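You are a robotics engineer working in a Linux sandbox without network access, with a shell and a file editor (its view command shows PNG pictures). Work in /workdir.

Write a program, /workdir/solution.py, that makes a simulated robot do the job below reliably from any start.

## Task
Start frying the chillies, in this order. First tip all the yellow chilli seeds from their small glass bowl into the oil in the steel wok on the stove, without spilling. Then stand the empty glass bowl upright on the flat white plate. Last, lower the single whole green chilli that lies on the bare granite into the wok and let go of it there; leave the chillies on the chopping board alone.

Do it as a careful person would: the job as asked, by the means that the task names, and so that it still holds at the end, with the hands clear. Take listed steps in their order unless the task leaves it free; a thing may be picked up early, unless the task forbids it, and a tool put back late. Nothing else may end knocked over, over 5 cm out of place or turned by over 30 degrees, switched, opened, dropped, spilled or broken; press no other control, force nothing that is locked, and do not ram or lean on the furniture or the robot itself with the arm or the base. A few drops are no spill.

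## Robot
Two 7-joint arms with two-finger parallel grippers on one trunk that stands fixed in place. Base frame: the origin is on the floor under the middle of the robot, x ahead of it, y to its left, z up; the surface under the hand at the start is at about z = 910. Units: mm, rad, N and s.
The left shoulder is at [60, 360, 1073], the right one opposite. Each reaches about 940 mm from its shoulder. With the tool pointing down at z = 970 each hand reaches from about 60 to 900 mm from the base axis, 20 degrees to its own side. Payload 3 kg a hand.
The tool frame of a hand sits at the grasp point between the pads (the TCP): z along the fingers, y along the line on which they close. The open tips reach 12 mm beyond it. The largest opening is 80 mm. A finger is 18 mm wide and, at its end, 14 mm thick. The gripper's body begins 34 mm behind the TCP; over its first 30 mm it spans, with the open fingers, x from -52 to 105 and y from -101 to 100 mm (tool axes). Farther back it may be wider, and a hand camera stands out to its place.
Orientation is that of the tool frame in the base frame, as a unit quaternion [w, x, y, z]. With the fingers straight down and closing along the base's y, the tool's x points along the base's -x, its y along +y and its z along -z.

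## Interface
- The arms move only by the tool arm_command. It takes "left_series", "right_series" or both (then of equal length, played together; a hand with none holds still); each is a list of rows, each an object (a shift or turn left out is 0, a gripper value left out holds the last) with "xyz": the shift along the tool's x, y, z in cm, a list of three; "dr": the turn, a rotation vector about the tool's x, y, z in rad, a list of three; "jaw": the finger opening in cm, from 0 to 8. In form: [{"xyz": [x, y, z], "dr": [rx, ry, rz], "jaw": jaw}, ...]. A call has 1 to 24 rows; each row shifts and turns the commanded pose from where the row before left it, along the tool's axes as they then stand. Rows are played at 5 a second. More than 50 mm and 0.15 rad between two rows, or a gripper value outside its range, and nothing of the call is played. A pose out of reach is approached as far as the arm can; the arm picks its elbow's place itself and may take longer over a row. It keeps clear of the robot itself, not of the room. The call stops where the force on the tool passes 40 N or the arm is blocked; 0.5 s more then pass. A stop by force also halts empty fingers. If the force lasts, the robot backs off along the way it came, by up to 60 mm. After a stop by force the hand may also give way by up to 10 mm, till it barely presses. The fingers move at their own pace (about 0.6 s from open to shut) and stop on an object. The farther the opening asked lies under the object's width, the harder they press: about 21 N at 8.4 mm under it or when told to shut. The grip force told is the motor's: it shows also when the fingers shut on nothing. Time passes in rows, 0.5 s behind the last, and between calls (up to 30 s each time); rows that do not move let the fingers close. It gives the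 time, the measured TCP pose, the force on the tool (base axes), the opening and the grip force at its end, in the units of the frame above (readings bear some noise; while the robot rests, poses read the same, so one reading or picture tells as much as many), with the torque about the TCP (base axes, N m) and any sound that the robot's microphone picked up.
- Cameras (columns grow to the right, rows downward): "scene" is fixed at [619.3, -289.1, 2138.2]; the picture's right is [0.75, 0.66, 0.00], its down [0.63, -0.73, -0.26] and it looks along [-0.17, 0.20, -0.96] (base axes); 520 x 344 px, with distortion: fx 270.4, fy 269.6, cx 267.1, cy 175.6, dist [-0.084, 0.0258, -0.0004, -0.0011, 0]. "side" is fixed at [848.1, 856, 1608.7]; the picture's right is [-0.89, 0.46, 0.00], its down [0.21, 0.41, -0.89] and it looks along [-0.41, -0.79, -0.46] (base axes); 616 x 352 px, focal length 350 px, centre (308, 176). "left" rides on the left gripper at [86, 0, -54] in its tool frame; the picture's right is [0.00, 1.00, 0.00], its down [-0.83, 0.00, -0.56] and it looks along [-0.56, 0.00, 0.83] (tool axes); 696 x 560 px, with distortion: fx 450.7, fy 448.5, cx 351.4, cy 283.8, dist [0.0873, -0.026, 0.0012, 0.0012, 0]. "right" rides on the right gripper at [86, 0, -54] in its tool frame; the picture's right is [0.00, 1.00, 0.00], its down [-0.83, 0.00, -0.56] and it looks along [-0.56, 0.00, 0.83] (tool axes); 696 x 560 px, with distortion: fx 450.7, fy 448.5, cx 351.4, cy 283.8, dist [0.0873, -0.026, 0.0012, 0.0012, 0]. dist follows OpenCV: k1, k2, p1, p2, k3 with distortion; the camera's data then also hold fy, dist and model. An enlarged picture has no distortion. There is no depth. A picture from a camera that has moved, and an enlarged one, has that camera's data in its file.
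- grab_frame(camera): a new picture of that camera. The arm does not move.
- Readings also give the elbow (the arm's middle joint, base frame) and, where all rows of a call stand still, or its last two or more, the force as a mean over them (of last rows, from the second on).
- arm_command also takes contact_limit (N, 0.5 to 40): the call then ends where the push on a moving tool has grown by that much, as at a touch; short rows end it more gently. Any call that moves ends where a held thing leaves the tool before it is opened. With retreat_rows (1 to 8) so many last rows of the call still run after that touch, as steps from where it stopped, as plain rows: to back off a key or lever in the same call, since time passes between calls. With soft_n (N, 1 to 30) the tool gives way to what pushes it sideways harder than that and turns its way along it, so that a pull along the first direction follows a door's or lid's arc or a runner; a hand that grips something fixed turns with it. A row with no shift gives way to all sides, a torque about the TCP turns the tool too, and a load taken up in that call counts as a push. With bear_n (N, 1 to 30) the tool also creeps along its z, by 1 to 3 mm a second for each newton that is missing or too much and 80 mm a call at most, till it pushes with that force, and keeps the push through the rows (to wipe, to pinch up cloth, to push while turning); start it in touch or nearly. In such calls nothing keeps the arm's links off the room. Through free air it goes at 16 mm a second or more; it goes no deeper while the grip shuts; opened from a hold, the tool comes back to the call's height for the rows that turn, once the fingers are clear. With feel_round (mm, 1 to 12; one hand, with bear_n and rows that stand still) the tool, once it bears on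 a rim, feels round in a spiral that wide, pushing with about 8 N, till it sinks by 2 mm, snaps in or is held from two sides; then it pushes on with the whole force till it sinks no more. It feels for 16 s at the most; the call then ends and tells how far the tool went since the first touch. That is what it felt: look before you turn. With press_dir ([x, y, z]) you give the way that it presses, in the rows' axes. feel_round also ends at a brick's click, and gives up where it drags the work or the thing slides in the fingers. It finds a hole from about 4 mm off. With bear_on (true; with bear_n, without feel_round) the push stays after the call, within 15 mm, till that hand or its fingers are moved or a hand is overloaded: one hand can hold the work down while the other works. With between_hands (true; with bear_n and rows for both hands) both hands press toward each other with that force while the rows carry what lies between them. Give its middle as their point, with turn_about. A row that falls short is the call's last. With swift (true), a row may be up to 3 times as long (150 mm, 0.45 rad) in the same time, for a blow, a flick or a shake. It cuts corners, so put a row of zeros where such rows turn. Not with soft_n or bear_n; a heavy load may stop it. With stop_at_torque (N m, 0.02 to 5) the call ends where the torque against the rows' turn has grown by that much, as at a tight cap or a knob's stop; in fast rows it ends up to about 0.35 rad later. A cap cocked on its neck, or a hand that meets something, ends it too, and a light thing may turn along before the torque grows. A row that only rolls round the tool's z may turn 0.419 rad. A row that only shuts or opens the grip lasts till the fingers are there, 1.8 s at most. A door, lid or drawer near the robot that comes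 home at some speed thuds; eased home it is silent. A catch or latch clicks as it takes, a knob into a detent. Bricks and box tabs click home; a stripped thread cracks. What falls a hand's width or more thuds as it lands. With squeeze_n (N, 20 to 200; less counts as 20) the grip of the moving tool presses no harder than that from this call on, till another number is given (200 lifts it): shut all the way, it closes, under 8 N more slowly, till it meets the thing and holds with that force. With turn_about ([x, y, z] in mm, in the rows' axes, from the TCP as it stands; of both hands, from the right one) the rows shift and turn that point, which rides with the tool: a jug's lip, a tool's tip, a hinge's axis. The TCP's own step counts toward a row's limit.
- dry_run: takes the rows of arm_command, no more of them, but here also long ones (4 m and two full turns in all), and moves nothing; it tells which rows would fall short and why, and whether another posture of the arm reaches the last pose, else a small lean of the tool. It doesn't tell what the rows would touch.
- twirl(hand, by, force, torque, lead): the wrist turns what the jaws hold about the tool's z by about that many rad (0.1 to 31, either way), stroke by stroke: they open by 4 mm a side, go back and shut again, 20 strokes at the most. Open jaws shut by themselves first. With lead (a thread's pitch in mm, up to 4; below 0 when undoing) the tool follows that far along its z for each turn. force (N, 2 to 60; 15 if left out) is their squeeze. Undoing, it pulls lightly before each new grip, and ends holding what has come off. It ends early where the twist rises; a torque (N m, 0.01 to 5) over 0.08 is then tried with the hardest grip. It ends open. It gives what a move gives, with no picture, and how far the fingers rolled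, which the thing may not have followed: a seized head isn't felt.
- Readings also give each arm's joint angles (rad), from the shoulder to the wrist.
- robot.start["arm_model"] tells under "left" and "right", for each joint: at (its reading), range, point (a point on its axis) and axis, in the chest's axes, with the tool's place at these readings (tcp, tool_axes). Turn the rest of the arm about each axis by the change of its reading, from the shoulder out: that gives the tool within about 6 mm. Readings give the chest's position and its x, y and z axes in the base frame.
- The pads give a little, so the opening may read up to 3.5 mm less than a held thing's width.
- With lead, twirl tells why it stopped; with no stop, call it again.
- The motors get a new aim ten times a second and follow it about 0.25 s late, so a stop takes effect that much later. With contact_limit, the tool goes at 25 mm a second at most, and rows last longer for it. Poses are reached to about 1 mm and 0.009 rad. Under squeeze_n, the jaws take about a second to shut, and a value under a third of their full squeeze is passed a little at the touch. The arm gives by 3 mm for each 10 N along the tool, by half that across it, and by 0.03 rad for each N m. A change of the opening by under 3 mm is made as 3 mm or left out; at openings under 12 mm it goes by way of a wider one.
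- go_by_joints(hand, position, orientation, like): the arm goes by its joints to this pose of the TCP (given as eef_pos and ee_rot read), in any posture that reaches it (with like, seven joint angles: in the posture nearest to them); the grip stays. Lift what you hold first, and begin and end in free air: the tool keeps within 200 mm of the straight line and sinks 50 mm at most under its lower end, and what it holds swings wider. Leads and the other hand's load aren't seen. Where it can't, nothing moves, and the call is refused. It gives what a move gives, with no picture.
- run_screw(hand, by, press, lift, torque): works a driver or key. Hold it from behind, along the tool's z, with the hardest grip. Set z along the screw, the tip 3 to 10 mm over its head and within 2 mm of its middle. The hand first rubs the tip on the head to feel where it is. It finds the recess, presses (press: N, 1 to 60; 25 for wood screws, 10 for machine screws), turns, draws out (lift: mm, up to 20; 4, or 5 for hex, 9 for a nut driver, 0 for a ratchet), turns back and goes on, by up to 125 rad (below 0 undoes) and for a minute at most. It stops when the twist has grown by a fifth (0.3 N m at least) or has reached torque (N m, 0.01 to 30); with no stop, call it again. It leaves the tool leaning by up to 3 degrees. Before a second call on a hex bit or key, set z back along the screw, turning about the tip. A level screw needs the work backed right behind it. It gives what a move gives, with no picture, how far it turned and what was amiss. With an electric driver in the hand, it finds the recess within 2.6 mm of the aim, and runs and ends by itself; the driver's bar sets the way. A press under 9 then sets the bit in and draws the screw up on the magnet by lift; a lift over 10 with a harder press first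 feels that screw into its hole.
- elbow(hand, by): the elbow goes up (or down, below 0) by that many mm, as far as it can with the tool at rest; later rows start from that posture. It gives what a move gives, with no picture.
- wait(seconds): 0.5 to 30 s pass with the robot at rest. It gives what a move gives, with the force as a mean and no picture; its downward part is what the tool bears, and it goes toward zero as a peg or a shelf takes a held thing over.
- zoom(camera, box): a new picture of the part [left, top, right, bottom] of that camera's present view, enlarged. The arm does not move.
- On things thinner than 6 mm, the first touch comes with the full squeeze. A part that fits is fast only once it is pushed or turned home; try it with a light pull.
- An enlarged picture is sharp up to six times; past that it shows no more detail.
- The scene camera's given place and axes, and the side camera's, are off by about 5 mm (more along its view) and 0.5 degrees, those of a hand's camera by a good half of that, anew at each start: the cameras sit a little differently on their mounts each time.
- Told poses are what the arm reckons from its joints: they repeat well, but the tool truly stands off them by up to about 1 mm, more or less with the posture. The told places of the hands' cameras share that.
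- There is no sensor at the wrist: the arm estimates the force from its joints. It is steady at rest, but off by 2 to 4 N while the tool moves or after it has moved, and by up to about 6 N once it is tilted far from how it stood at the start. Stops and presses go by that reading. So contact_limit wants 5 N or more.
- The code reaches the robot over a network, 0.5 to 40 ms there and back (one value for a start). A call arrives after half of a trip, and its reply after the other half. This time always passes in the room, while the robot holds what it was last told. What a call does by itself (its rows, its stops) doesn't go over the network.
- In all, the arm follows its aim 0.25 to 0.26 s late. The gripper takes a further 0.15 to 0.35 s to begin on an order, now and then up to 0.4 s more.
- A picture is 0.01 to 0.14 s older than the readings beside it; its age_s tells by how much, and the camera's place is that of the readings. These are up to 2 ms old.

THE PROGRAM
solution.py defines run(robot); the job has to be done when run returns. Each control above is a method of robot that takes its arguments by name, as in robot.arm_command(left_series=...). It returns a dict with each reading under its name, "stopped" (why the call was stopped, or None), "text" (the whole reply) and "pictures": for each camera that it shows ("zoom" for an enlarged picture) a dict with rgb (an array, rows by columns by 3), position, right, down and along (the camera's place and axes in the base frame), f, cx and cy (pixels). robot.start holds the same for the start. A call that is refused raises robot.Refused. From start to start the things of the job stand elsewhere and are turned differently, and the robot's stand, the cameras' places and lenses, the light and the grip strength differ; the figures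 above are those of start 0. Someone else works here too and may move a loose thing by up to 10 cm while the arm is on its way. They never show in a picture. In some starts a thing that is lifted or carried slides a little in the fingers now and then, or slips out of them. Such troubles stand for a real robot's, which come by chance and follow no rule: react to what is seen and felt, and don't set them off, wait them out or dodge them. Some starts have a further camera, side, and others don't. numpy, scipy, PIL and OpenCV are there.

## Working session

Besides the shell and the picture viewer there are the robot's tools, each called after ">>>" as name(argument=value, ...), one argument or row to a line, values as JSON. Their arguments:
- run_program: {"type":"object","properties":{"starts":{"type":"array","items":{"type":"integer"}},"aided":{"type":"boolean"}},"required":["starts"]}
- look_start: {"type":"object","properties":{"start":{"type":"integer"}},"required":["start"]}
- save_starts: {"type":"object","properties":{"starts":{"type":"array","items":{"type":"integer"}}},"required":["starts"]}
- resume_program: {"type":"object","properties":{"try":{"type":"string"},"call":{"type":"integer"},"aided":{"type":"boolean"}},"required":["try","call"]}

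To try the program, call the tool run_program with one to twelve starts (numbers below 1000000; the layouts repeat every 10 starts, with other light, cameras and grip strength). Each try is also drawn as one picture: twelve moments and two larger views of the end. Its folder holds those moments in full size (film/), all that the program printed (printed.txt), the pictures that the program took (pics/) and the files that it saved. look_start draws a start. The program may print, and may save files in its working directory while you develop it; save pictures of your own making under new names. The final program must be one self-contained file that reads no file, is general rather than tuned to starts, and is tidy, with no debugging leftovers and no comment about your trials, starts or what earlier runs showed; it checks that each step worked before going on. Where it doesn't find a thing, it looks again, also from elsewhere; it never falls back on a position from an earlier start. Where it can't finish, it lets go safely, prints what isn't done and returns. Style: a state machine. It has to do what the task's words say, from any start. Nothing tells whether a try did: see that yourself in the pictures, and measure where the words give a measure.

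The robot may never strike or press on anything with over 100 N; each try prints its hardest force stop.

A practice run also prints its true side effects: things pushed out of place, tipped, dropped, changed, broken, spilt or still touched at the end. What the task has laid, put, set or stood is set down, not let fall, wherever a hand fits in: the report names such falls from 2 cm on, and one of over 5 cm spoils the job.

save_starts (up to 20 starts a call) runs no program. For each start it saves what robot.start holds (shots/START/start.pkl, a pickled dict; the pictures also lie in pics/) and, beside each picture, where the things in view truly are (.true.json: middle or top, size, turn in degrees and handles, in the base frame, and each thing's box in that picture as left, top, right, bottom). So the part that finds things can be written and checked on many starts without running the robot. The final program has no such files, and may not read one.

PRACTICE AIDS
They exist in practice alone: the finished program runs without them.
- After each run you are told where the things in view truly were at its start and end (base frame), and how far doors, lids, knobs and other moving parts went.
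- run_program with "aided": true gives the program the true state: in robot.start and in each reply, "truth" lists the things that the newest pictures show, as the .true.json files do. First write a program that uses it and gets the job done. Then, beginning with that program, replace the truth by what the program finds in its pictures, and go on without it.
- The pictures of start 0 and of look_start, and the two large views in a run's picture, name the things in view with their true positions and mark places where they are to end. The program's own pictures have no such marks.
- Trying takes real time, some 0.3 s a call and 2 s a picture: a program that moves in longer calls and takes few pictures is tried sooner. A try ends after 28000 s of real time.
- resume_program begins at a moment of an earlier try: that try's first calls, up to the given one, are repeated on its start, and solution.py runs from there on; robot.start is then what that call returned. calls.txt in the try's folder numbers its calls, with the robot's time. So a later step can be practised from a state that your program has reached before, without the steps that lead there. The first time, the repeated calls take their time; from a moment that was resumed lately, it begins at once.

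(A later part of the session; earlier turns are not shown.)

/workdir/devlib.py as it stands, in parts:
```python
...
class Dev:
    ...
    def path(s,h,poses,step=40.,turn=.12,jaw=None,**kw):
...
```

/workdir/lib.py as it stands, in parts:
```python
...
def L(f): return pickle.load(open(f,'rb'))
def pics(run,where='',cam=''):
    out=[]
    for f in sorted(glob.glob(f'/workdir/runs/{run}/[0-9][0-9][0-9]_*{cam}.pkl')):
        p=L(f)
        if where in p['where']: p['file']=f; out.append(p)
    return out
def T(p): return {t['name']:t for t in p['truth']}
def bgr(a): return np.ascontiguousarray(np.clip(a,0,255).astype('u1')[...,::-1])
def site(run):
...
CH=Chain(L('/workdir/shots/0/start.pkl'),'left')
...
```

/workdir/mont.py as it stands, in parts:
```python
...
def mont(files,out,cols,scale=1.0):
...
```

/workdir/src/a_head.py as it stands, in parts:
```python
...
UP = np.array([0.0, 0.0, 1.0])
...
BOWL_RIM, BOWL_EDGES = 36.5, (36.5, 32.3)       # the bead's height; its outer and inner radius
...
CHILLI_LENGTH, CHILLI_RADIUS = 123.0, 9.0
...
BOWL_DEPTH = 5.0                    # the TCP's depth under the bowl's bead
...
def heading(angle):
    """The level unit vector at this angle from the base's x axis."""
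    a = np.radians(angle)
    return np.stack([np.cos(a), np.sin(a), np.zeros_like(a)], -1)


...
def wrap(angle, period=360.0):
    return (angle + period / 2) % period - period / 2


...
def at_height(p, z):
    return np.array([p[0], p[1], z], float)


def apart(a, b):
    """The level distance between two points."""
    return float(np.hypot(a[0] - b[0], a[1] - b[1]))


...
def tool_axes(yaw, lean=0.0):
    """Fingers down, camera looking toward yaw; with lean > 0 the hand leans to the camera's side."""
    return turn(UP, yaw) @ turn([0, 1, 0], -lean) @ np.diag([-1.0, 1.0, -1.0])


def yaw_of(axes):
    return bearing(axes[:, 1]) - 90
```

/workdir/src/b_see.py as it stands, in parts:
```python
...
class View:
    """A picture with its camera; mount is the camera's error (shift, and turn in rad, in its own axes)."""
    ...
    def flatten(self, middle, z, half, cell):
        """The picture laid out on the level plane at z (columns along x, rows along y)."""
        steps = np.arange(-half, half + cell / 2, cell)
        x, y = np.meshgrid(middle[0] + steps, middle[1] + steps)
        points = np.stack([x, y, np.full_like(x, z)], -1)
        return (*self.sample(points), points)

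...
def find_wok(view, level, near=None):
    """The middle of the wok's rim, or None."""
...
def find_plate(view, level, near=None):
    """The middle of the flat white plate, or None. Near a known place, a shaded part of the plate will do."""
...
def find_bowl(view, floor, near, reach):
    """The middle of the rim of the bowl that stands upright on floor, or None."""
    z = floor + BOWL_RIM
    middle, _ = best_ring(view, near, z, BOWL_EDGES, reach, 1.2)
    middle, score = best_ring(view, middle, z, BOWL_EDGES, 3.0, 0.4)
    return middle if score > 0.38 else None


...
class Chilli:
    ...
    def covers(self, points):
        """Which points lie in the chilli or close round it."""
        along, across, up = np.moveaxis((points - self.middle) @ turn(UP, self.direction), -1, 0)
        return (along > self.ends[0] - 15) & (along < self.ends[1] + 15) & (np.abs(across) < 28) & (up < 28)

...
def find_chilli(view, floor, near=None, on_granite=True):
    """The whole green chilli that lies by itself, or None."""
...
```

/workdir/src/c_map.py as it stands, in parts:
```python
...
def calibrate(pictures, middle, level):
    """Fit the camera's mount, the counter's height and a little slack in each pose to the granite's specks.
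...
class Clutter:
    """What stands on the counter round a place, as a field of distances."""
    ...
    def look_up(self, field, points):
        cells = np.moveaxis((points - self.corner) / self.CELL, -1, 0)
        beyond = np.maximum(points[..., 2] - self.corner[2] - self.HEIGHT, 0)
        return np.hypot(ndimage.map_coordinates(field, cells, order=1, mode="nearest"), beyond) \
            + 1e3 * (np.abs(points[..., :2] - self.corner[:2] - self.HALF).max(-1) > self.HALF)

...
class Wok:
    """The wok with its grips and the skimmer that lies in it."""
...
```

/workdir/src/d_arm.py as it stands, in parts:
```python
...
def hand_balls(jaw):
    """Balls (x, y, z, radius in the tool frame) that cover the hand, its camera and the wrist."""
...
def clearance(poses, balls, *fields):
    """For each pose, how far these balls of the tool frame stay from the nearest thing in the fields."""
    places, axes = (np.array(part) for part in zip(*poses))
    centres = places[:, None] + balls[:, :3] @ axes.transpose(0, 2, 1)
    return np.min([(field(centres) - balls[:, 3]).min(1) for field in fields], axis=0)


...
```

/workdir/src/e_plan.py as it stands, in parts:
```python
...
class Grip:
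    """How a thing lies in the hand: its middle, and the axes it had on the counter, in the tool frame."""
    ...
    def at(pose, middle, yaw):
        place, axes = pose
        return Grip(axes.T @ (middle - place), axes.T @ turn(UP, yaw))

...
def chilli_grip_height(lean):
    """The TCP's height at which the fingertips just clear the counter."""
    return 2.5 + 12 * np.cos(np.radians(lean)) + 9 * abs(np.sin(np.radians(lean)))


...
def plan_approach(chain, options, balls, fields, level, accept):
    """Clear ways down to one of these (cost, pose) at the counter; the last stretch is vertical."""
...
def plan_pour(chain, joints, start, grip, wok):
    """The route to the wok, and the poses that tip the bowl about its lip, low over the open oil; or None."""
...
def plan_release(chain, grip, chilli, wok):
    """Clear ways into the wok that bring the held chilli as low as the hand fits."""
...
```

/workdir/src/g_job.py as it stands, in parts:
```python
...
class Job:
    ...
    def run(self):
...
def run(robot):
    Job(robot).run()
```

>>> run_program(
  starts=[100,211,322,433,544,655,766,877,988,1099],
  aided=false,
)

```text
start 100: the program ran to its end; ended at 247 s after 103 calls; force stops 0; side effects: none; picture: runs/018_start100/film.png
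truly, at the start (base frame, mm): chilli seed bowl middle [531.0, 147.0, 929.0], turned -128.0 degrees; steel kadai middle [622.0, -210.0, 1076.0], turned -89.0 degrees; serving plate middle [427.0, 370.0, 920.0], turned 91.0 degrees; chilli middle [391.0, 106.0, 920.0], turned -5.0 degrees
truly, at the end (base frame, mm): chilli seed bowl middle [426.0, 370.0, 935.0], turned 52.0 degrees; steel kadai middle [622.0, -210.0, 1076.0], turned -89.0 degrees; serving plate middle [427.0, 370.0, 920.0], turned 91.0 degrees; chilli middle [660.0, -225.0, 1044.0], turned 149.0 degrees; steel skimmer middle [558.0, -266.0, 1103.0], turned -143.0 degrees; igniter button middle [490.0, -157.0, 951.0], slid to -0.0 (shut 0.0, open 6.0); pan support middle [622.0, -210.0, 1012.0], turned -43.0 degrees; front left burner knob middle [472.0, -222.0, 954.0], turned to 0.0 degrees (shut 0.0, open 170.0); back left burner knob middle [472.0, -355.0, 954.0], turned to 0.0 degrees (shut 0.0, open 170.0)
truly, parts that move: front left burner knob turns from 0 (shut) to 170 (open) degrees: 0 at the start, 0 to 0 on the way, 0 at the end; igniter button slides from 0 (shut) to 6 (open) mm: -0 at the start, -0 to -0 on the way, -0 at the end; top drawer unit drawer slides from 0 (shut) to 475 (open) mm: 0 at the start, 0 to 0 on the way, 0 at the end; back left burner knob turns from 0 (shut) to 170 (open) degrees: 0 at the start, 0 to 0 on the way, 0 at the end; back right burner knob turns from 0 (shut) to 170 (open) degrees: 0 at the start, 0 to 0 on the way, 0 at the end; second drawer unit drawer slides from 0 (shut) to 475 (open) mm: 0 at the start, 0 to 0 on the way, 0 at the end
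All done.

start 211: the program ran to its end; ended at 247 s after 104 calls; force stops 0; side effects: none; picture: runs/018_start211/film.png
truly, at the start (base frame, mm): chilli seed bowl middle [742.0, 58.0, 929.0], turned 90.0 degrees; steel kadai middle [622.0, -210.0, 1076.0], turned -89.0 degrees; serving plate middle [475.0, 362.0, 920.0], turned -158.0 degrees; chilli middle [409.0, 152.0, 920.0], turned 103.0 degrees
truly, at the end (base frame, mm): chilli seed bowl middle [475.0, 363.0, 935.0], turned 134.0 degrees; steel kadai middle [622.0, -210.0, 1076.0], turned -89.0 degrees; serving plate middle [475.0, 362.0, 920.0], turned -158.0 degrees; chilli middle [663.0, -200.0, 1041.0], turned -29.0 degrees; steel skimmer middle [558.0, -267.0, 1104.0], turned -143.0 degrees; igniter button middle [490.0, -157.0, 951.0], slid to -0.0 (shut 0.0, open 6.0); large burner head middle [622.0, -210.0, 1008.0], turned -15.0 degrees; pan support middle [622.0, -210.0, 1012.0], turned -43.0 degrees; front left burner knob middle [472.0, -222.0, 954.0], turned to 0.0 degrees (shut 0.0, open 170.0); back left burner knob middle [472.0, -355.0, 954.0], turned to 0.0 degrees (shut 0.0, open 170.0)
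truly, parts that move: front left burner knob turns from 0 (shut) to 170 (open) degrees: 0 at the start, 0 to 0 on the way, 0 at the end; igniter button slides from 0 (shut) to 6 (open) mm: -0 at the start, -0 to -0 on the way, -0 at the end; back left burner knob turns from 0 (shut) to 170 (open) degrees: 0 at the start, 0 to 0 on the way, 0 at the end; back right burner knob turns from 0 (shut) to 170 (open) degrees: 0 at the start, 0 to 0 on the way, 0 at the end; top drawer unit drawer slides from 0 (shut) to 475 (open) mm: 0 at the start, 0 to 0 on the way, 0 at the end; second drawer unit drawer slides from 0 (shut) to 475 (open) mm: 0 at the start, 0 to 0 on the way, 0 at the end
All done.

start 322: the program ran to its end; ended at 247 s after 105 calls; force stops 0; side effects: none; picture: runs/018_start322/film.png
truly, at the start (base frame, mm): chilli seed bowl middle [678.0, 162.0, 929.0], turned 43.0 degrees; steel kadai middle [672.0, -210.0, 1076.0], turned -89.0 degrees; serving plate middle [449.0, 485.0, 920.0], turned -22.0 degrees; chilli middle [365.0, 266.0, 920.0], turned -72.0 degrees; steel skimmer middle [608.0, -265.0, 1103.0], turned -142.0 degrees
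truly, at the end (base frame, mm): chilli seed bowl middle [448.0, 484.0, 935.0], turned -121.0 degrees; steel kadai middle [672.0, -210.0, 1076.0], turned -89.0 degrees; serving plate middle [449.0, 485.0, 920.0], turned -22.0 degrees; chilli middle [709.0, -211.0, 1043.0], turned 173.0 degrees; igniter button middle [540.0, -157.0, 951.0], slid to -0.0 (shut 0.0, open 6.0); steel skimmer middle [607.0, -265.0, 1103.0], turned -142.0 degrees; front left burner knob middle [522.0, -222.0, 954.0], turned to 0.0 degrees (shut 0.0, open 170.0); pan support middle [672.0, -210.0, 1012.0], turned -43.0 degrees
truly, parts that move: front left burner knob turns from 0 (shut) to 170 (open) degrees: 0 at the start, 0 to 0 on the way, 0 at the end; igniter button slides from 0 (shut) to 6 (open) mm: -0 at the start, -0 to -0 on the way, -0 at the end; top drawer unit drawer slides from 0 (shut) to 475 (open) mm: 0 at the start, 0 to 0 on the way, 0 at the end; back left burner knob turns from 0 (shut) to 170 (open) degrees: 0 at the start, 0 to 0 on the way, 0 at the end; back right burner knob turns from 0 (shut) to 170 (open) degrees: 0 at the start, 0 to 0 on the way, 0 at the end; second drawer unit drawer slides from 0 (shut) to 475 (open) mm: 0 at the start, 0 to 0 on the way, 0 at the end
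All done.

start 433: the program ran to its end; ended at 249 s after 103 calls; force stops 0; side effects: none; picture: runs/018_start433/film.png
truly, at the start (base frame, mm): chilli seed bowl middle [801.0, 54.0, 929.0], turned -63.0 degrees; steel kadai middle [622.0, -210.0, 1076.0], turned -89.0 degrees; serving plate middle [366.0, 382.0, 920.0], turned -2.0 degrees; chilli middle [402.0, 198.0, 920.0], turned 63.0 degrees
truly, at the end (base frame, mm): chilli seed bowl middle [364.0, 381.0, 935.0], turned 156.0 degrees; steel kadai middle [622.0, -210.0, 1076.0], turned -89.0 degrees; serving plate middle [366.0, 382.0, 920.0], turned -2.0 degrees; chilli middle [601.0, -174.0, 1046.0], turned 137.0 degrees; steel skimmer middle [558.0, -265.0, 1103.0], turned -142.0 degrees; igniter button middle [490.0, -157.0, 951.0], slid to -0.0 (shut 0.0, open 6.0); large burner head middle [622.0, -210.0, 1008.0], turned -15.0 degrees; pan support middle [622.0, -210.0, 1012.0], turned -43.0 degrees; front left burner knob middle [472.0, -222.0, 954.0], turned to 0.0 degrees (shut 0.0, open 170.0); back left burner knob middle [472.0, -355.0, 954.0], turned to 0.0 degrees (shut 0.0, open 170.0)
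truly, parts that move: front left burner knob turns from 0 (shut) to 170 (open) degrees: 0 at the start, 0 to 0 on the way, 0 at the end; igniter button slides from 0 (shut) to 6 (open) mm: -0 at the start, -0 to -0 on the way, -0 at the end; back left burner knob turns from 0 (shut) to 170 (open) degrees: 0 at the start, 0 to 0 on the way, 0 at the end; back right burner knob turns from 0 (shut) to 170 (open) degrees: 0 at the start, 0 to 0 on the way, 0 at the end; top drawer unit drawer slides from 0 (shut) to 475 (open) mm: 0 at the start, 0 to 0 on the way, 0 at the end; second drawer unit drawer slides from 0 (shut) to 475 (open) mm: 0 at the start, 0 to 0 on the way, 0 at the end
All done.

start 544: the program ran to its end; ended at 248 s after 103 calls; force stops 0; side effects: none; picture: runs/018_start544/film.png
truly, at the start (base frame, mm): chilli seed bowl middle [518.0, 190.0, 929.0], turned 104.0 degrees; steel kadai middle [622.0, -210.0, 1076.0], turned -89.0 degrees; serving plate middle [349.0, 431.0, 920.0], turned 94.0 degrees; chilli middle [345.0, 62.0, 920.0], turned -7.0 degrees; steel skimmer middle [558.0, -265.0, 1103.0], turned -142.0 degrees
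truly, at the end (base frame, mm): chilli seed bowl middle [350.0, 432.0, 935.0], turned -61.0 degrees; steel kadai middle [622.0, -210.0, 1076.0], turned -89.0 degrees; serving plate middle [349.0, 431.0, 920.0], turned 93.0 degrees; chilli middle [600.0, -178.0, 1046.0], turned 136.0 degrees; steel skimmer middle [558.0, -265.0, 1103.0], turned -142.0 degrees; igniter button middle [490.0, -157.0, 951.0], slid to -0.0 (shut 0.0, open 6.0); large burner head middle [622.0, -210.0, 1008.0], turned -15.0 degrees; front left burner knob middle [472.0, -222.0, 954.0], turned to 0.0 degrees (shut 0.0, open 170.0); pan support middle [622.0, -210.0, 1012.0], turned -43.0 degrees; back left burner knob middle [472.0, -355.0, 954.0], turned to 0.0 degrees (shut 0.0, open 170.0)
truly, parts that move: front left burner knob turns from 0 (shut) to 170 (open) degrees: 0 at the start, 0 to 0 on the way, 0 at the end; igniter button slides from 0 (shut) to 6 (open) mm: -0 at the start, -0 to -0 on the way, -0 at the end; top drawer unit drawer slides from 0 (shut) to 475 (open) mm: 0 at the start, 0 to 0 on the way, 0 at the end; second drawer unit drawer slides from 0 (shut) to 475 (open) mm: 0 at the start, 0 to 0 on the way, 0 at the end; back left burner knob turns from 0 (shut) to 170 (open) degrees: 0 at the start, 0 to 0 on the way, 0 at the end; back right burner knob turns from 0 (shut) to 170 (open) degrees: 0 at the start, 0 to 0 on the way, 0 at the end
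All done.

start 655: the program ran to its end; ended at 259 s after 117 calls; force stops 0; side effects: none; picture: runs/018_start655/film.png
truly, at the start (base frame, mm): chilli seed bowl middle [529.0, 128.0, 929.0], turned -65.0 degrees; steel kadai middle [622.0, -160.0, 1076.0], turned -89.0 degrees; serving plate middle [372.0, 390.0, 920.0], turned 76.0 degrees; chilli middle [303.0, 148.0, 920.0], turned 112.0 degrees; steel skimmer middle [558.0, -215.0, 1103.0], turned -142.0 degrees; pan support middle [622.0, -160.0, 1012.0], turned -43.0 degrees; front left burner knob middle [472.0, -172.0, 954.0], turned to 0.0 degrees (shut 0.0, open 170.0); igniter button middle [490.0, -107.0, 951.0], slid to -0.0 (shut 0.0, open 6.0)
truly, at the end (base frame, mm): chilli seed bowl middle [373.0, 391.0, 935.0], turned 115.0 degrees; steel kadai middle [622.0, -160.0, 1076.0], turned -89.0 degrees; serving plate middle [372.0, 390.0, 920.0], turned 76.0 degrees; chilli middle [667.0, -169.0, 1043.0], turned -50.0 degrees; steel skimmer middle [557.0, -215.0, 1103.0], turned -142.0 degrees; igniter button middle [490.0, -107.0, 951.0], slid to -0.0 (shut 0.0, open 6.0); pan support middle [622.0, -160.0, 1012.0], turned -43.0 degrees; front left burner knob middle [472.0, -172.0, 954.0], turned to 0.0 degrees (shut 0.0, open 170.0); back left burner knob middle [472.0, -305.0, 954.0], turned to 0.0 degrees (shut 0.0, open 170.0)
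truly, parts that move: front left burner knob turns from 0 (shut) to 170 (open) degrees: 0 at the start, 0 to 0 on the way, 0 at the end; igniter button slides from 0 (shut) to 6 (open) mm: -0 at the start, -0 to -0 on the way, -0 at the end; back left burner knob turns from 0 (shut) to 170 (open) degrees: 0 at the start, 0 to 0 on the way, 0 at the end; top drawer unit drawer slides from 0 (shut) to 475 (open) mm: 0 at the start, 0 to 0 on the way, 0 at the end; back right burner knob turns from 0 (shut) to 170 (open) degrees: 0 at the start, 0 to 0 on the way, 0 at the end; second drawer unit drawer slides from 0 (shut) to 475 (open) mm: 0 at the start, 0 to 0 on the way, 0 at the end
All done.

start 766: the program ran to its end; ended at 243 s after 103 calls; force stops 0; side effects: none; picture: runs/018_start766/film.png
truly, at the start (base frame, mm): chilli seed bowl middle [678.0, 77.0, 929.0], turned 14.0 degrees; steel kadai middle [622.0, -160.0, 1076.0], turned -89.0 degrees; serving plate middle [472.0, 420.0, 920.0], turned -180.0 degrees; chilli middle [396.0, 164.0, 920.0], turned 172.0 degrees; steel skimmer middle [558.0, -215.0, 1103.0], turned -142.0 degrees; large burner head middle [622.0, -160.0, 1008.0], turned -15.0 degrees; pan support middle [622.0, -160.0, 1012.0], turned -43.0 degrees; front left burner knob middle [472.0, -172.0, 954.0], turned to 0.0 degrees (shut 0.0, open 170.0); igniter button middle [490.0, -107.0, 951.0], slid to -0.0 (shut 0.0, open 6.0)
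truly, at the end (base frame, mm): chilli seed bowl middle [476.0, 421.0, 935.0], turned -76.0 degrees; steel kadai middle [622.0, -160.0, 1076.0], turned -89.0 degrees; serving plate middle [472.0, 420.0, 920.0], turned -180.0 degrees; chilli middle [668.0, -170.0, 1042.0], turned -52.0 degrees; steel skimmer middle [557.0, -215.0, 1103.0], turned -142.0 degrees; igniter button middle [490.0, -107.0, 951.0], slid to -0.0 (shut 0.0, open 6.0); large burner head middle [622.0, -160.0, 1008.0], turned -15.0 degrees; pan support middle [622.0, -160.0, 1012.0], turned -43.0 degrees; front left burner knob middle [472.0, -172.0, 954.0], turned to 0.0 degrees (shut 0.0, open 170.0); back left burner knob middle [472.0, -305.0, 954.0], turned to 0.0 degrees (shut 0.0, open 170.0)
truly, parts that move: front left burner knob turns from 0 (shut) to 170 (open) degrees: 0 at the start, 0 to 0 on the way, 0 at the end; igniter button slides from 0 (shut) to 6 (open) mm: -0 at the start, -0 to -0 on the way, -0 at the end; back left burner knob turns from 0 (shut) to 170 (open) degrees: 0 at the start, 0 to 0 on the way, 0 at the end; back right burner knob turns from 0 (shut) to 170 (open) degrees: 0 at the start, 0 to 0 on the way, 0 at the end; top drawer unit drawer slides from 0 (shut) to 475 (open) mm: 0 at the start, 0 to 0 on the way, 0 at the end; second drawer unit drawer slides from 0 (shut) to 475 (open) mm: 0 at the start, 0 to 0 on the way, 0 at the end
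All done.

start 877: the program ran to its end; ended at 239 s after 103 calls; force stops 0; side effects: none; picture: runs/018_start877/film.png
truly, at the start (base frame, mm): chilli seed bowl middle [629.0, 88.0, 929.0], turned -49.0 degrees; steel kadai middle [622.0, -210.0, 1076.0], turned -89.0 degrees; serving plate middle [378.0, 446.0, 920.0], turned 103.0 degrees; chilli middle [290.0, 158.0, 920.0], turned 75.0 degrees
truly, at the end (base frame, mm): chilli seed bowl middle [378.0, 447.0, 935.0], turned -104.0 degrees; steel kadai middle [622.0, -210.0, 1076.0], turned -89.0 degrees; serving plate middle [378.0, 446.0, 920.0], turned 103.0 degrees; chilli middle [665.0, -197.0, 1041.0], turned -30.0 degrees; steel skimmer middle [559.0, -268.0, 1104.0], turned -142.0 degrees; igniter button middle [490.0, -157.0, 951.0], slid to -0.0 (shut 0.0, open 6.0); pan support middle [622.0, -210.0, 1012.0], turned -43.0 degrees; front left burner knob middle [472.0, -222.0, 954.0], turned to 0.0 degrees (shut 0.0, open 170.0); back left burner knob middle [472.0, -355.0, 954.0], turned to 0.0 degrees (shut 0.0, open 170.0)
truly, parts that move: front left burner knob turns from 0 (shut) to 170 (open) degrees: 0 at the start, 0 to 0 on the way, 0 at the end; igniter button slides from 0 (shut) to 6 (open) mm: -0 at the start, -0 to -0 on the way, -0 at the end; back left burner knob turns from 0 (shut) to 170 (open) degrees: 0 at the start, 0 to 0 on the way, 0 at the end; top drawer unit drawer slides from 0 (shut) to 475 (open) mm: 0 at the start, 0 to 0 on the way, 0 at the end; back right burner knob turns from 0 (shut) to 170 (open) degrees: 0 at the start, 0 to 0 on the way, 0 at the end; second drawer unit drawer slides from 0 (shut) to 475 (open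) mm: 0 at the start, 0 to 0 on the way, 0 at the end
All done.

start 988: the program ran to its end; ended at 239 s after 103 calls; force stops 0; side effects: none; picture: runs/018_start988/film.png
truly, at the start (base frame, mm): chilli seed bowl middle [626.0, 64.0, 929.0], turned -139.0 degrees; steel kadai middle [672.0, -160.0, 1076.0], turned -89.0 degrees; serving plate middle [494.0, 396.0, 920.0], turned -139.0 degrees; chilli middle [486.0, 137.0, 920.0], turned 139.0 degrees
truly, at the end (base frame, mm): chilli seed bowl middle [495.0, 398.0, 935.0], turned 131.0 degrees; steel kadai middle [672.0, -160.0, 1076.0], turned -89.0 degrees; serving plate middle [494.0, 396.0, 920.0], turned -139.0 degrees; chilli middle [712.0, -150.0, 1040.0], turned -21.0 degrees; steel skimmer middle [607.0, -215.0, 1103.0], turned -142.0 degrees; igniter button middle [540.0, -107.0, 951.0], slid to -0.0 (shut 0.0, open 6.0); front left burner knob middle [522.0, -172.0, 954.0], turned to 0.0 degrees (shut 0.0, open 170.0); large burner head middle [672.0, -160.0, 1008.0], turned -15.0 degrees; pan support middle [672.0, -160.0, 1012.0], turned -43.0 degrees; back left burner knob middle [522.0, -305.0, 954.0], turned to 0.0 degrees (shut 0.0, open 170.0)
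truly, parts that move: front left burner knob turns from 0 (shut) to 170 (open) degrees: 0 at the start, 0 to 0 on the way, 0 at the end; igniter button slides from 0 (shut) to 6 (open) mm: -0 at the start, -0 to -0 on the way, -0 at the end; back left burner knob turns from 0 (shut) to 170 (open) degrees: 0 at the start, 0 to 0 on the way, 0 at the end; top drawer unit drawer slides from 0 (shut) to 475 (open) mm: 0 at the start, 0 to 0 on the way, 0 at the end; back right burner knob turns from 0 (shut) to 170 (open) degrees: 0 at the start, 0 to 0 on the way, 0 at the end; second drawer unit drawer slides from 0 (shut) to 475 (open) mm: 0 at the start, 0 to 0 on the way, 0 at the end
All done.

start 1099: the program ran to its end; ended at 243 s after 102 calls; force stops 0; side effects: none; picture: runs/018_start1099/film.png
truly, at the start (base frame, mm): chilli seed bowl middle [693.0, 56.0, 929.0], turned 167.0 degrees; steel kadai middle [622.0, -160.0, 1076.0], turned -89.0 degrees; serving plate middle [428.0, 372.0, 920.0], turned 125.0 degrees; chilli middle [492.0, 136.0, 920.0], turned -87.0 degrees; steel skimmer middle [558.0, -215.0, 1103.0], turned -142.0 degrees; large burner head middle [622.0, -160.0, 1008.0], turned -15.0 degrees
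truly, at the end (base frame, mm): chilli seed bowl middle [430.0, 373.0, 935.0], turned 76.0 degrees; steel kadai middle [622.0, -160.0, 1076.0], turned -89.0 degrees; serving plate middle [428.0, 372.0, 920.0], turned 125.0 degrees; chilli middle [599.0, -127.0, 1046.0], turned 135.0 degrees; steel skimmer middle [558.0, -215.0, 1103.0], turned -142.0 degrees; igniter button middle [490.0, -107.0, 951.0], slid to -0.0 (shut 0.0, open 6.0); large burner head middle [622.0, -160.0, 1008.0], turned -15.0 degrees; pan support middle [622.0, -160.0, 1012.0], turned -43.0 degrees; front left burner knob middle [472.0, -172.0, 954.0], turned to 0.0 degrees (shut 0.0, open 170.0); back left burner knob middle [472.0, -305.0, 954.0], turned to 0.0 degrees (shut 0.0, open 170.0)
truly, parts that move: front left burner knob turns from 0 (shut) to 170 (open) degrees: 0 at the start, 0 to 0 on the way, 0 at the end; igniter button slides from 0 (shut) to 6 (open) mm: -0 at the start, -0 to -0 on the way, -0 at the end; back left burner knob turns from 0 (shut) to 170 (open) degrees: 0 at the start, 0 to 0 on the way, 0 at the end; back right burner knob turns from 0 (shut) to 170 (open) degrees: 0 at the start, 0 to 0 on the way, 0 at the end; top drawer unit drawer slides from 0 (shut) to 475 (open) mm: 0 at the start, 0 to 0 on the way, 0 at the end; second drawer unit drawer slides from 0 (shut) to 475 (open) mm: 0 at the start, 0 to 0 on the way, 0 at the end
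All done.
```

View /workdir/runs/018_start877/film.png

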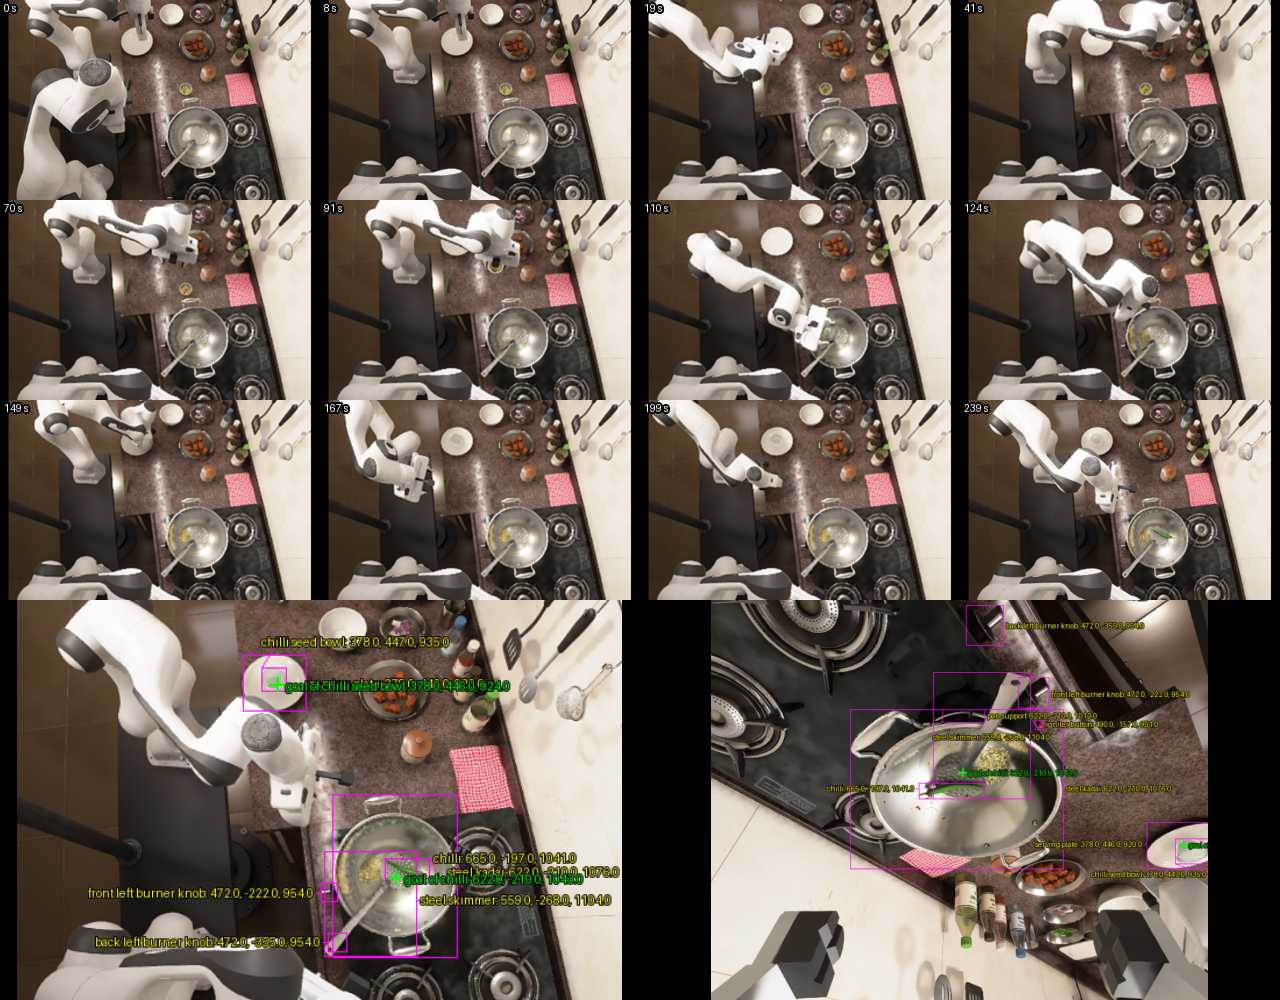

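```bash
cd /workdir && ls runs/018_start877 runs/018_start877/film; ls runs/018_start877/pics | grep png | tr '\n' ' '; echo; tail -45 runs/018_start877/calls.txt | cut -c1-150; cat mont.py
```

```text
runs/018_start877:
calls.txt
film
film.png
pics
printed.txt
solution.py

runs/018_start877/film:
00_0s.png
01_8s.png
02_19s.png
03_41s.png
04_70s.png
05_91s.png
06_110s.png
07_124s.png
08_149s.png
09_167s.png
10_199s.png
11_239s.png
000_left.png 000_right.png 000_scene.png 000_side.png 002_right.png 003_scene.png 005_right.png 008_right.png 009_scene.png 011_left.png 013_left.png 016_left.png 018_left.png 020_left.png 023_left.png 026_left.png 027_scene.png 029_left.png 032_left.png 034_left.png 036_left.png 039_left.png 041_left.png 050_left.png 059_right.png 060_left.png 072_left.png 073_right.png 075_left.png 081_left.png 089_left.png 090_scene.png 092_left.png 094_left.png 096_left.png 098_left.png 101_left.png 103_left.png 111_left.png 120_right.png 127_right.png 
59 128.5 s go_by_joints
60 128.5 s grab_frame
61 133.7 s go_by_joints
62 133.8 s dry_run
63 141.0 s arm_command
64 141.0 s grab_frame
65 144.8 s arm_command
66 147.5 s arm_command
67 148.6 s arm_command
68 153.5 s arm_command
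69 158.3 s go_by_joints
70 158.3 s grab_frame
71 158.3 s grab_frame
72 160.7 s go_by_joints
73 160.7 s grab_frame
74 163.0 s go_by_joints
75 163.1 s grab_frame
76 164.5 s go_by_joints
77 164.5 s grab_frame
78 166.1 s go_by_joints
79 166.2 s grab_frame
80 167.4 s go_by_joints
81 167.4 s grab_frame
82 169.2 s go_by_joints
83 169.3 s grab_frame
84 184.3 s arm_command
85 186.1 s arm_command
86 187.7 s go_by_joints
87 187.7 s dry_run
88 199.0 s arm_command
89 199.0 s grab_frame
90 201.5 s arm_command
91 204.4 s arm_command
92 209.4 s arm_command
93 210.1 s arm_command
94 212.7 s arm_command
95 215.4 s go_by_joints
96 215.4 s dry_run
97 215.4 s grab_frame
98 227.0 s arm_command
99 231.4 s arm_command
100 232.5 s arm_command
101 237.4 s arm_command
102 238.8 s arm_command
103 238.8 s grab_frame
import sys,cv2,numpy as np
def mont(files,out,cols,scale=1.0):
    ims=[cv2.imread(f) if isinstance(f,str) else f for f in files]
    ims=[cv2.resize(i,None,fx=scale,fy=scale,interpolation=cv2.INTER_AREA if scale<1 else cv2.INTER_CUBIC) for i in ims]
    h=max(i.shape[0] for i in ims);w=max(i.shape[1] for i in ims)
    rows=(len(ims)+cols-1)//cols
    M=np.zeros((rows*h,cols*w,3),np.uint8)
    for k,i in enumerate(ims):
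        M[k//cols*h:k//cols*h+i.shape[0],k%cols*w:k%cols*w+i.shape[1]]=i
    cv2.imwrite(out,M)
if __name__=='__main__':
    mont(sys.argv[4:],sys.argv[1],int(sys.argv[2]),float(sys.argv[3]))
```

```bash
cd /workdir && cat > t8.py <<'E'
from lib import *
import json,re
def load(f):
    j=json.load(open(f[:-4]+'.json')); j['rgb']=cv2.imread(f)[...,::-1].copy()
    return j
def tiles(run):
    fs=sorted(glob.glob(f'{run}/pics/*.png'))
    R=[f for f in fs if f.endswith('right.png')]; Lf=[f for f in fs if f.endswith('left.png')]
    v=View(load(R[-1])); w=find_wok(v,910.)
    a=v.flatten(w,1035,140,280/255)[0][:256,:256]
    best=None
    num=lambda f:int(os.path.basename(f)[:3])
    for f in Lf:
        v=View(load(f)); p=find_plate(v,910.)
        if p is None: continue
        b=find_bowl(v,915.5,p,45.)
        if b is not None and apart(b,p)<15 and best is None: best=v.flatten(p,925,70,140/255)[0][:256,:256]
    if best is None: best=np.zeros((256,256,3))
    a=bgr(a); cv2.putText(a,run.split('start')[1],(4,16),0,.55,(0,255,255),2)
    return np.vstack([a,bgr(best)])
runs=sorted(glob.glob(sys.argv[1]),key=lambda r:int(r.split('start')[1]))
mont([tiles(r) for r in runs],'v/a.png',5 if len(runs)<=10 else 6)
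E
cat runs/018_start877/pics/127_right.json | head -c 600; python3 t8.py 'runs/018_*'
```

```text
{"position": [395.3, -497.2, 1474.3], "right": [-0.7823, 0.6229, 0.0032], "down": [0.4362, 0.5442, 0.7167], "along": [0.4446, 0.5621, -0.6974], "f": 450.7, "cx": 351.4, "cy": 283.8, "fy": 448.5, "dist": [0.0873, -0.026, 0.0012, 0.0012, 0], "model": "radial", "age_s": 0.024}
```

View /workdir/v/a.png

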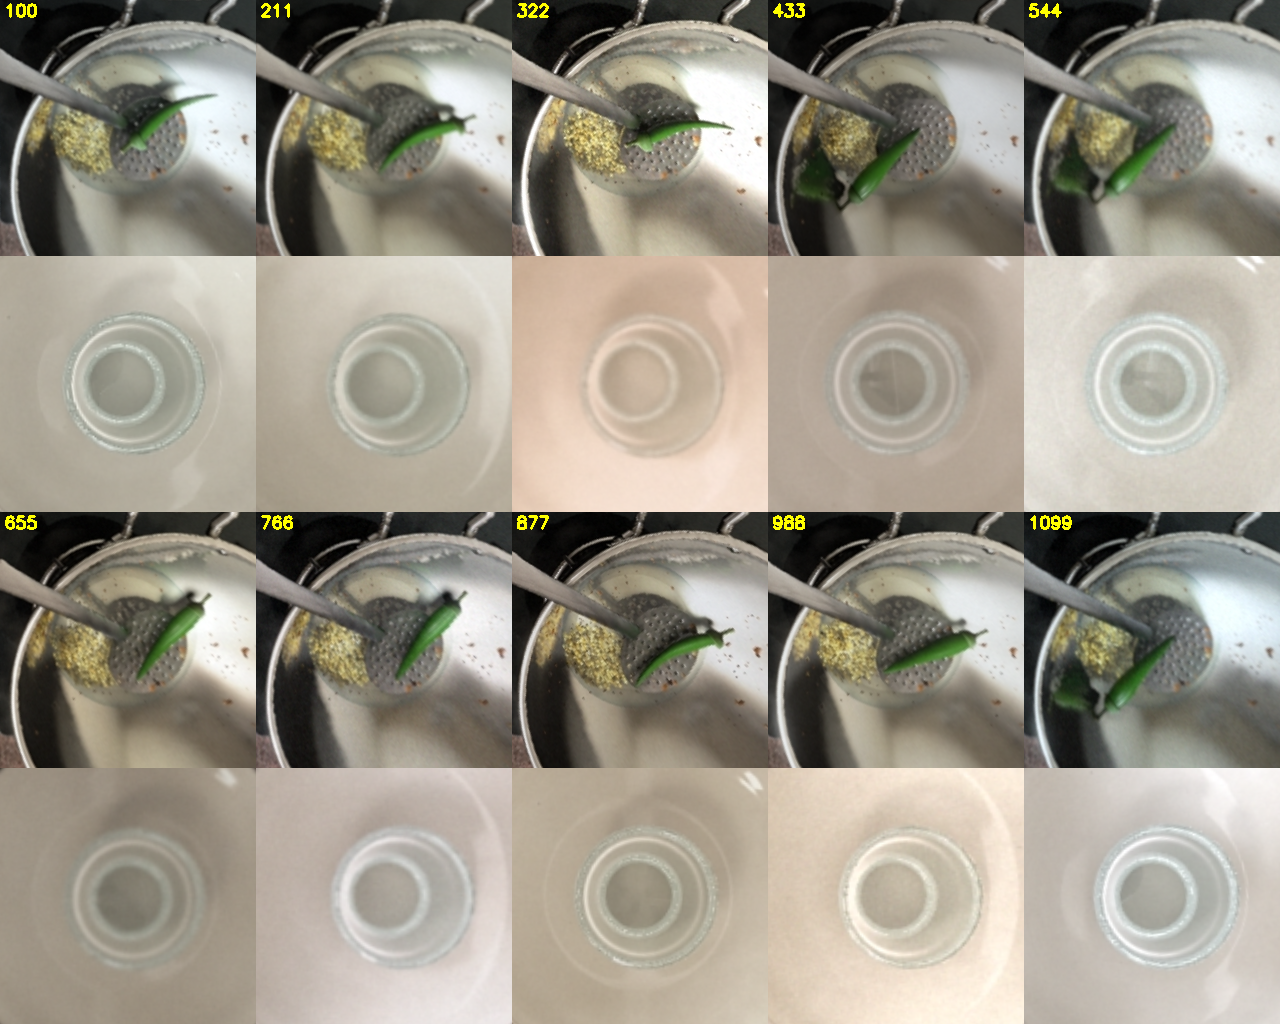

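```bash
cd /workdir && nproc && cat > mc1.py <<'E'
import os
os.environ['OMP_NUM_THREADS']='1'; os.environ['OPENBLAS_NUM_THREADS']='1'
from lib import *
from multiprocessing import Pool
cv2.setNumThreads(1)
def one(a):
    run,seed=a
    C,bowl0,z,wok,q,pose=site(run); rng=np.random.default_rng(seed)
    for _ in range(200):
        b=wok.foot+[rng.uniform(-140,200),rng.uniform(200,420),BOWL_RIM]
        if apart(b,bowl0)>200: continue
        ring=at_height(b,z+20)+42*heading(np.arange(0,360,15.))
        if C.look_up(C.certain,np.vstack([ring,ring+15*UP,at_height(b,z+20)])).min()>12: break
    else: return None
    def lets_pour(way):
        grip=Grip.at(way.corners[-1],b,yaw_of(way.corners[-1][1]))
        return plan_pour(CH,way.posture,way.corners[0],grip,wok) is not None
    options=[(0.7*abs(lean-20),(b-BOWL_DEPTH*UP,tool_axes(yaw,lean))) for yaw in np.arange(0.,360.,10.) for lean in np.arange(0.,31.,5.)]
    t=time.time()
    for k,field in enumerate((C.distance,C.bold_distance)):
        ways=plan_approach(CH,options,hand_balls(80),[field,wok.distance],z,lets_pour)
        if ways: break
    return run,(b-wok.foot)[:2].round().tolist(),b[:2].round().tolist(),k,len(ways),round(ways[0].merit) if ways else None,round(time.time()-t)
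if __name__=='__main__':
    runs=[f'015_start{s}' for s in (22,23,24,26,27,28,29,30)]+['014_start11','014_start15']
    with Pool(int(sys.argv[1])) as P:
        P.map(site,runs)
        R=[r for r in P.map(one,[(r,100*i+k) for i,r in enumerate(runs) for k in range(int(sys.argv[2]))],1) if r]
    pickle.dump(R,open('v/mc1.pkl','wb'))
    print(len(R),'bold',sum(r[3] for r in R),'fail',sum(r[4]==0 for r in R),'tmax',max(r[6] for r in R))
    for r in R:
        if r[3] or r[4]==0: print(r)
E
time python3 mc1.py $(nproc) 12
```

```text
2
120 bold 16 fail 11 tmax 13
('015_start22', [181.0, 312.0], [853.0, 102.0], 1, 0, None, 0)
('015_start22', [134.0, 378.0], [806.0, 168.0], 1, 0, None, 0)
('015_start23', [144.0, 331.0], [766.0, 121.0], 1, 0, None, 0)
('015_start23', [145.0, 352.0], [767.0, 142.0], 1, 0, None, 0)
('015_start23', [194.0, 209.0], [816.0, -1.0], 1, 2, -6, 0)
('015_start23', [151.0, 339.0], [773.0, 129.0], 1, 0, None, 0)
('015_start23', [176.0, 313.0], [798.0, 103.0], 1, 0, None, 0)
('015_start26', [118.0, 355.0], [740.0, 195.0], 1, 0, None, 0)
('015_start26', [103.0, 352.0], [725.0, 192.0], 1, 3, 6, 1)
('015_start28', [148.0, 248.0], [820.0, 88.0], 1, 3, 1, 1)
('015_start29', [140.0, 319.0], [762.0, 159.0], 1, 3, -1, 1)
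('015_start29', [123.0, 361.0], [745.0, 201.0], 1, 0, None, 0)
('014_start11', [199.0, 290.0], [821.0, 80.0], 1, 0, None, 0)
('014_start11', [147.0, 352.0], [769.0, 142.0], 1, 0, None, 0)
('014_start11', [99.0, 377.0], [721.0, 167.0], 1, 3, 1, 1)
('014_start11', [128.0, 334.0], [750.0, 124.0], 1, 0, None, 0)
real	2m43.629s
user	4m54.932s
sys	0m5.433s
```

```bash
cd /workdir && cat > mc2.py <<'E'
import os
os.environ['OMP_NUM_THREADS']='1'; os.environ['OPENBLAS_NUM_THREADS']='1'
from lib import *
from multiprocessing import Pool
cv2.setNumThreads(1)
def csite(run):
    f=f'/workdir/v/csite_{run}.pkl'
    if not os.path.exists(f):
        P=pics(run,'find_chilli/survey')[:6]; t=T(P[0]); b=np.array(t['chilli']['centre'])
        V,m,z=calibrate(P,b,910.); found=[c for v in V if (c:=find_chilli(v,z,b,False))]; ch=found[0]
        w=np.array([T(p)['steel kadai']['centre'] for p in pics(run,'find_wok') if 'steel kadai' in T(p)][0])
        wok=Wok(w,z,219.,91.); pl=[T(p)['serving plate']['centre'] for p in pics(run,'check_bowl') if 'serving plate' in T(p)][0]
        pickle.dump((Clutter(V,ch.middle,z,lambda P: ch.covers(P)|wok.covers(P)).__dict__,ch.__dict__,z,w,np.array(pl)),open(f,'wb'))
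    d,ch,z,w,pl=L(f); C=Clutter.__new__(Clutter); C.__dict__=d
    return C,Chilli(**ch),z,Wok(w,z,219.,91.),pl
def pre(r): csite(r)
def one(a):
    run,seed=a
    C,ch0,z,wok,pl=csite(run); rng=np.random.default_rng(seed)
    for _ in range(300):
        m=wok.foot+[rng.uniform(-360,-80),rng.uniform(230,520),CHILLI_RADIUS]; d=rng.uniform(0,360)
        if apart(m,ch0.middle)>200: continue
        line=m+np.linspace(-65,65,14)[:,None]*heading(d)
        if (line-wok.foot)[:,0].min()<-375 or min(apart(p,pl) for p in line)<115: continue
        if C.look_up(C.certain,line+5*UP).min()>25: break
    else: return None
    chilli=Chilli(m,d,ch0.ends)
    options=[(0.3*abs(lean+12)+0.4*abs(skew),(at_height(chilli.middle,z+chilli_grip_height(lean)),tool_axes(chilli.direction+flip+skew,lean)))
                   for flip in (0,180) for skew in (-15,0,15) for lean in (-25,-18,-12,-5,0,10,18)]
    t=time.time()
    for k,field in enumerate((C.distance,C.bold_distance)):
        ways=plan_approach(CH,options,hand_balls(50),[field,wok.distance],z,lambda w:True)
        if ways: break
    rel=None
    if ways:
        p=ways[0].corners[-1]; yaw=yaw_of(p[1]); grip=Grip.at(p,m,yaw+180*(abs(wrap(yaw-d))>90))
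        w=plan_release(CH,grip,chilli,wok)
        rel=round((w[0].corners[-1][0]+w[0].corners[-1][1]@grip.middle)[2]-z-113) if w else -1
    return run,(m-wok.foot)[:2].round().tolist(),m[:2].round().tolist(),round(d),k,len(ways),rel,round(time.time()-t)
if __name__=='__main__':
    runs=[f'015_start{s}' for s in (22,23,24,26,27,28,29,30)]+['014_start11','014_start15']
    with Pool(2) as P:
        P.map(pre,runs)
        R=[r for r in P.map(one,[(r,100*i+k) for i,r in enumerate(runs) for k in range(int(sys.argv[1]))],1) if r]
    print(len(R),'bold',sum(r[4] for r in R),'fail',sum(r[5]==0 for r in R),'tmax',max(r[7] for r in R),'release',np.percentile([r[6] for r in R if r[6] is not None],[0,10,50,90,100]))
    for r in R:
        if r[4] or r[5]==0 or r[6]==-1 or r[6]>36: print(r)
E
time python3 mc2.py 10
```

```text
100 bold 4 fail 4 tmax 2 release [20.  23.5 24.  26.  28. ]
('015_start26', [-147.0, 435.0], [475.0, 275.0], 359, 1, 0, None, 0)
('015_start26', [-85.0, 236.0], [537.0, 76.0], 4, 1, 0, None, 0)
('014_start11', [-124.0, 431.0], [498.0, 221.0], 350, 1, 0, None, 0)
('014_start15', [-279.0, 412.0], [343.0, 252.0], 175, 1, 0, None, 0)
real	2m56.518s
user	5m16.279s
sys	0m5.456s
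```

```bash
cd /workdir && cat > mc3.py <<'E'
from mc2 import *
cases=[('015_start26',[475,275],359),('015_start26',[537,76],4),('014_start11',[498,221],350),('014_start15',[343,252],175)]
ims=[]
for run,m,d in cases:
    C,ch0,z,wok,pl=csite(run); m=np.array([*m,z+9.])
    H=lambda F:((F==0)*(np.arange(F.shape[2])*5+8)).max(2)
    im=np.dstack([np.clip(H(C.likely)*2,0,255)]*2+[np.clip(H(C.certain)*2,0,255)]).astype('u1').transpose(1,0,2)
    im=cv2.resize(im,None,fx=2.6,fy=2.6,interpolation=cv2.INTER_NEAREST).copy()
    px=lambda p:tuple(((p[:2]-C.corner[:2])/5*2.6).astype(int).tolist())
    cv2.line(im,px(m-60*heading(d)),px(m+60*heading(d)),(0,255,0),2); cv2.circle(im,px(pl),int(99/5*2.6),(0,255,255),1); cv2.circle(im,px(wok.foot),int(150/5*2.6),(255,0,255),1)
    ims.append(im[::-1])
    options=[(at_height(m,z+chilli_grip_height(lean)),tool_axes(d+flip+skew,lean)) for flip in (0,180) for skew in (-15,0,15) for lean in (-25,-18,-12,-5,0,10,18)]
    print(run,pl,[clearance(options,hand_balls(50),f).max().round(1) for f in(C.distance,C.bold_distance,wok.distance)])
mont(ims,'v/a.png',4)
E
python3 mc3.py
```

```text
015_start26 [472. 420. 920.] [np.float64(-0.9), np.float64(1.6), np.float64(214.3)]
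015_start26 [472. 420. 920.] [np.float64(-9.9), np.float64(8.1), np.float64(22.2)]
014_start11 [475. 362. 920.] [np.float64(2.1), np.float64(2.8), np.float64(202.2)]
014_start15 [372. 390. 920.] [np.float64(-2.6), np.float64(-0.7), np.float64(289.1)]
```

View /workdir/v/a.png

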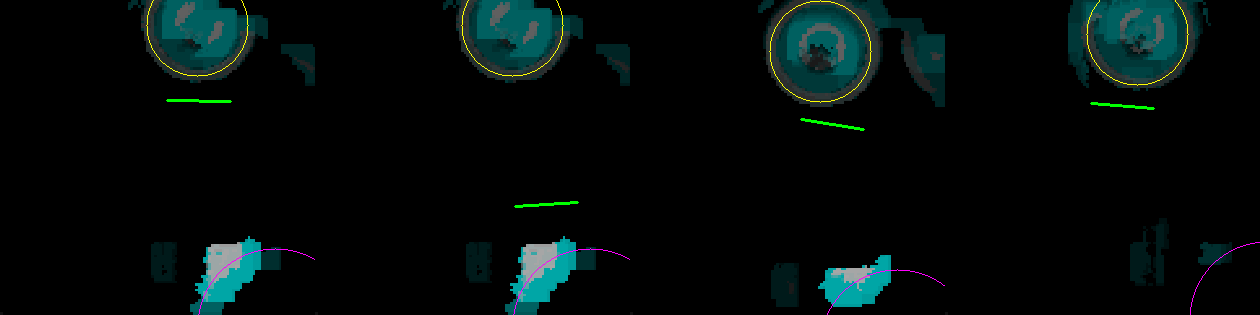

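```bash
cd /workdir && cat > mc4.py <<'E'
from mc2 import *
cases=[('015_start26',[475,275],359),('015_start26',[537,76],4),('014_start11',[498,221],350),('014_start15',[343,252],175)]
for jaw,skews,shifts in[(50,(-30,-15,0,15,30),(0,)),(44,(-15,0,15),(0,)),(44,(-30,-15,0,15,30),(0,)),(50,(-30,-15,0,15,30),(0,-20,20)),(44,(-30,-15,0,15,30),(0,-20,20))]:
  o=[]
  for run,m,d in cases:
    C,ch0,z,wok,pl=csite(run); m=np.array([*m,z+9.])
    options=[(0.3*abs(lean+12)+0.03*skew**2+abs(s),(at_height(m+s*heading(d),z+chilli_grip_height(lean)),tool_axes(d+flip+skew,lean))) for s in shifts for flip in (0,180) for skew in skews for lean in (-25,-18,-12,-5,0,10,18)]
    for k,field in enumerate((C.distance,C.bold_distance)):
        ways=plan_approach(CH,options,hand_balls(jaw),[field,wok.distance],z,lambda w:True)
        if ways: break
    o.append((k,round(wrap(yaw_of(ways[0].corners[-1][1])-d,180)),round(apart(ways[0].corners[-1][0],m))) if ways else None)
  print(jaw,skews,shifts,o)
E
python3 mc4.py
```

```text
50 (-30, -15, 0, 15, 30) (0,) [(1, -30, 0), None, (0, -30, 0), None]
44 (-15, 0, 15) (0,) [None, None, (0, -15, 0), None]
44 (-30, -15, 0, 15, 30) (0,) [(0, -30, 0), None, (0, -15, 0), None]
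50 (-30, -15, 0, 15, 30) (0, -20, 20) [(1, -30, 0), (0, -30, 20), (0, 0, 20), (0, 30, 20)]
44 (-30, -15, 0, 15, 30) (0, -20, 20) [(0, -30, 0), (0, -30, 20), (0, -15, 0), (0, 30, 20)]
```

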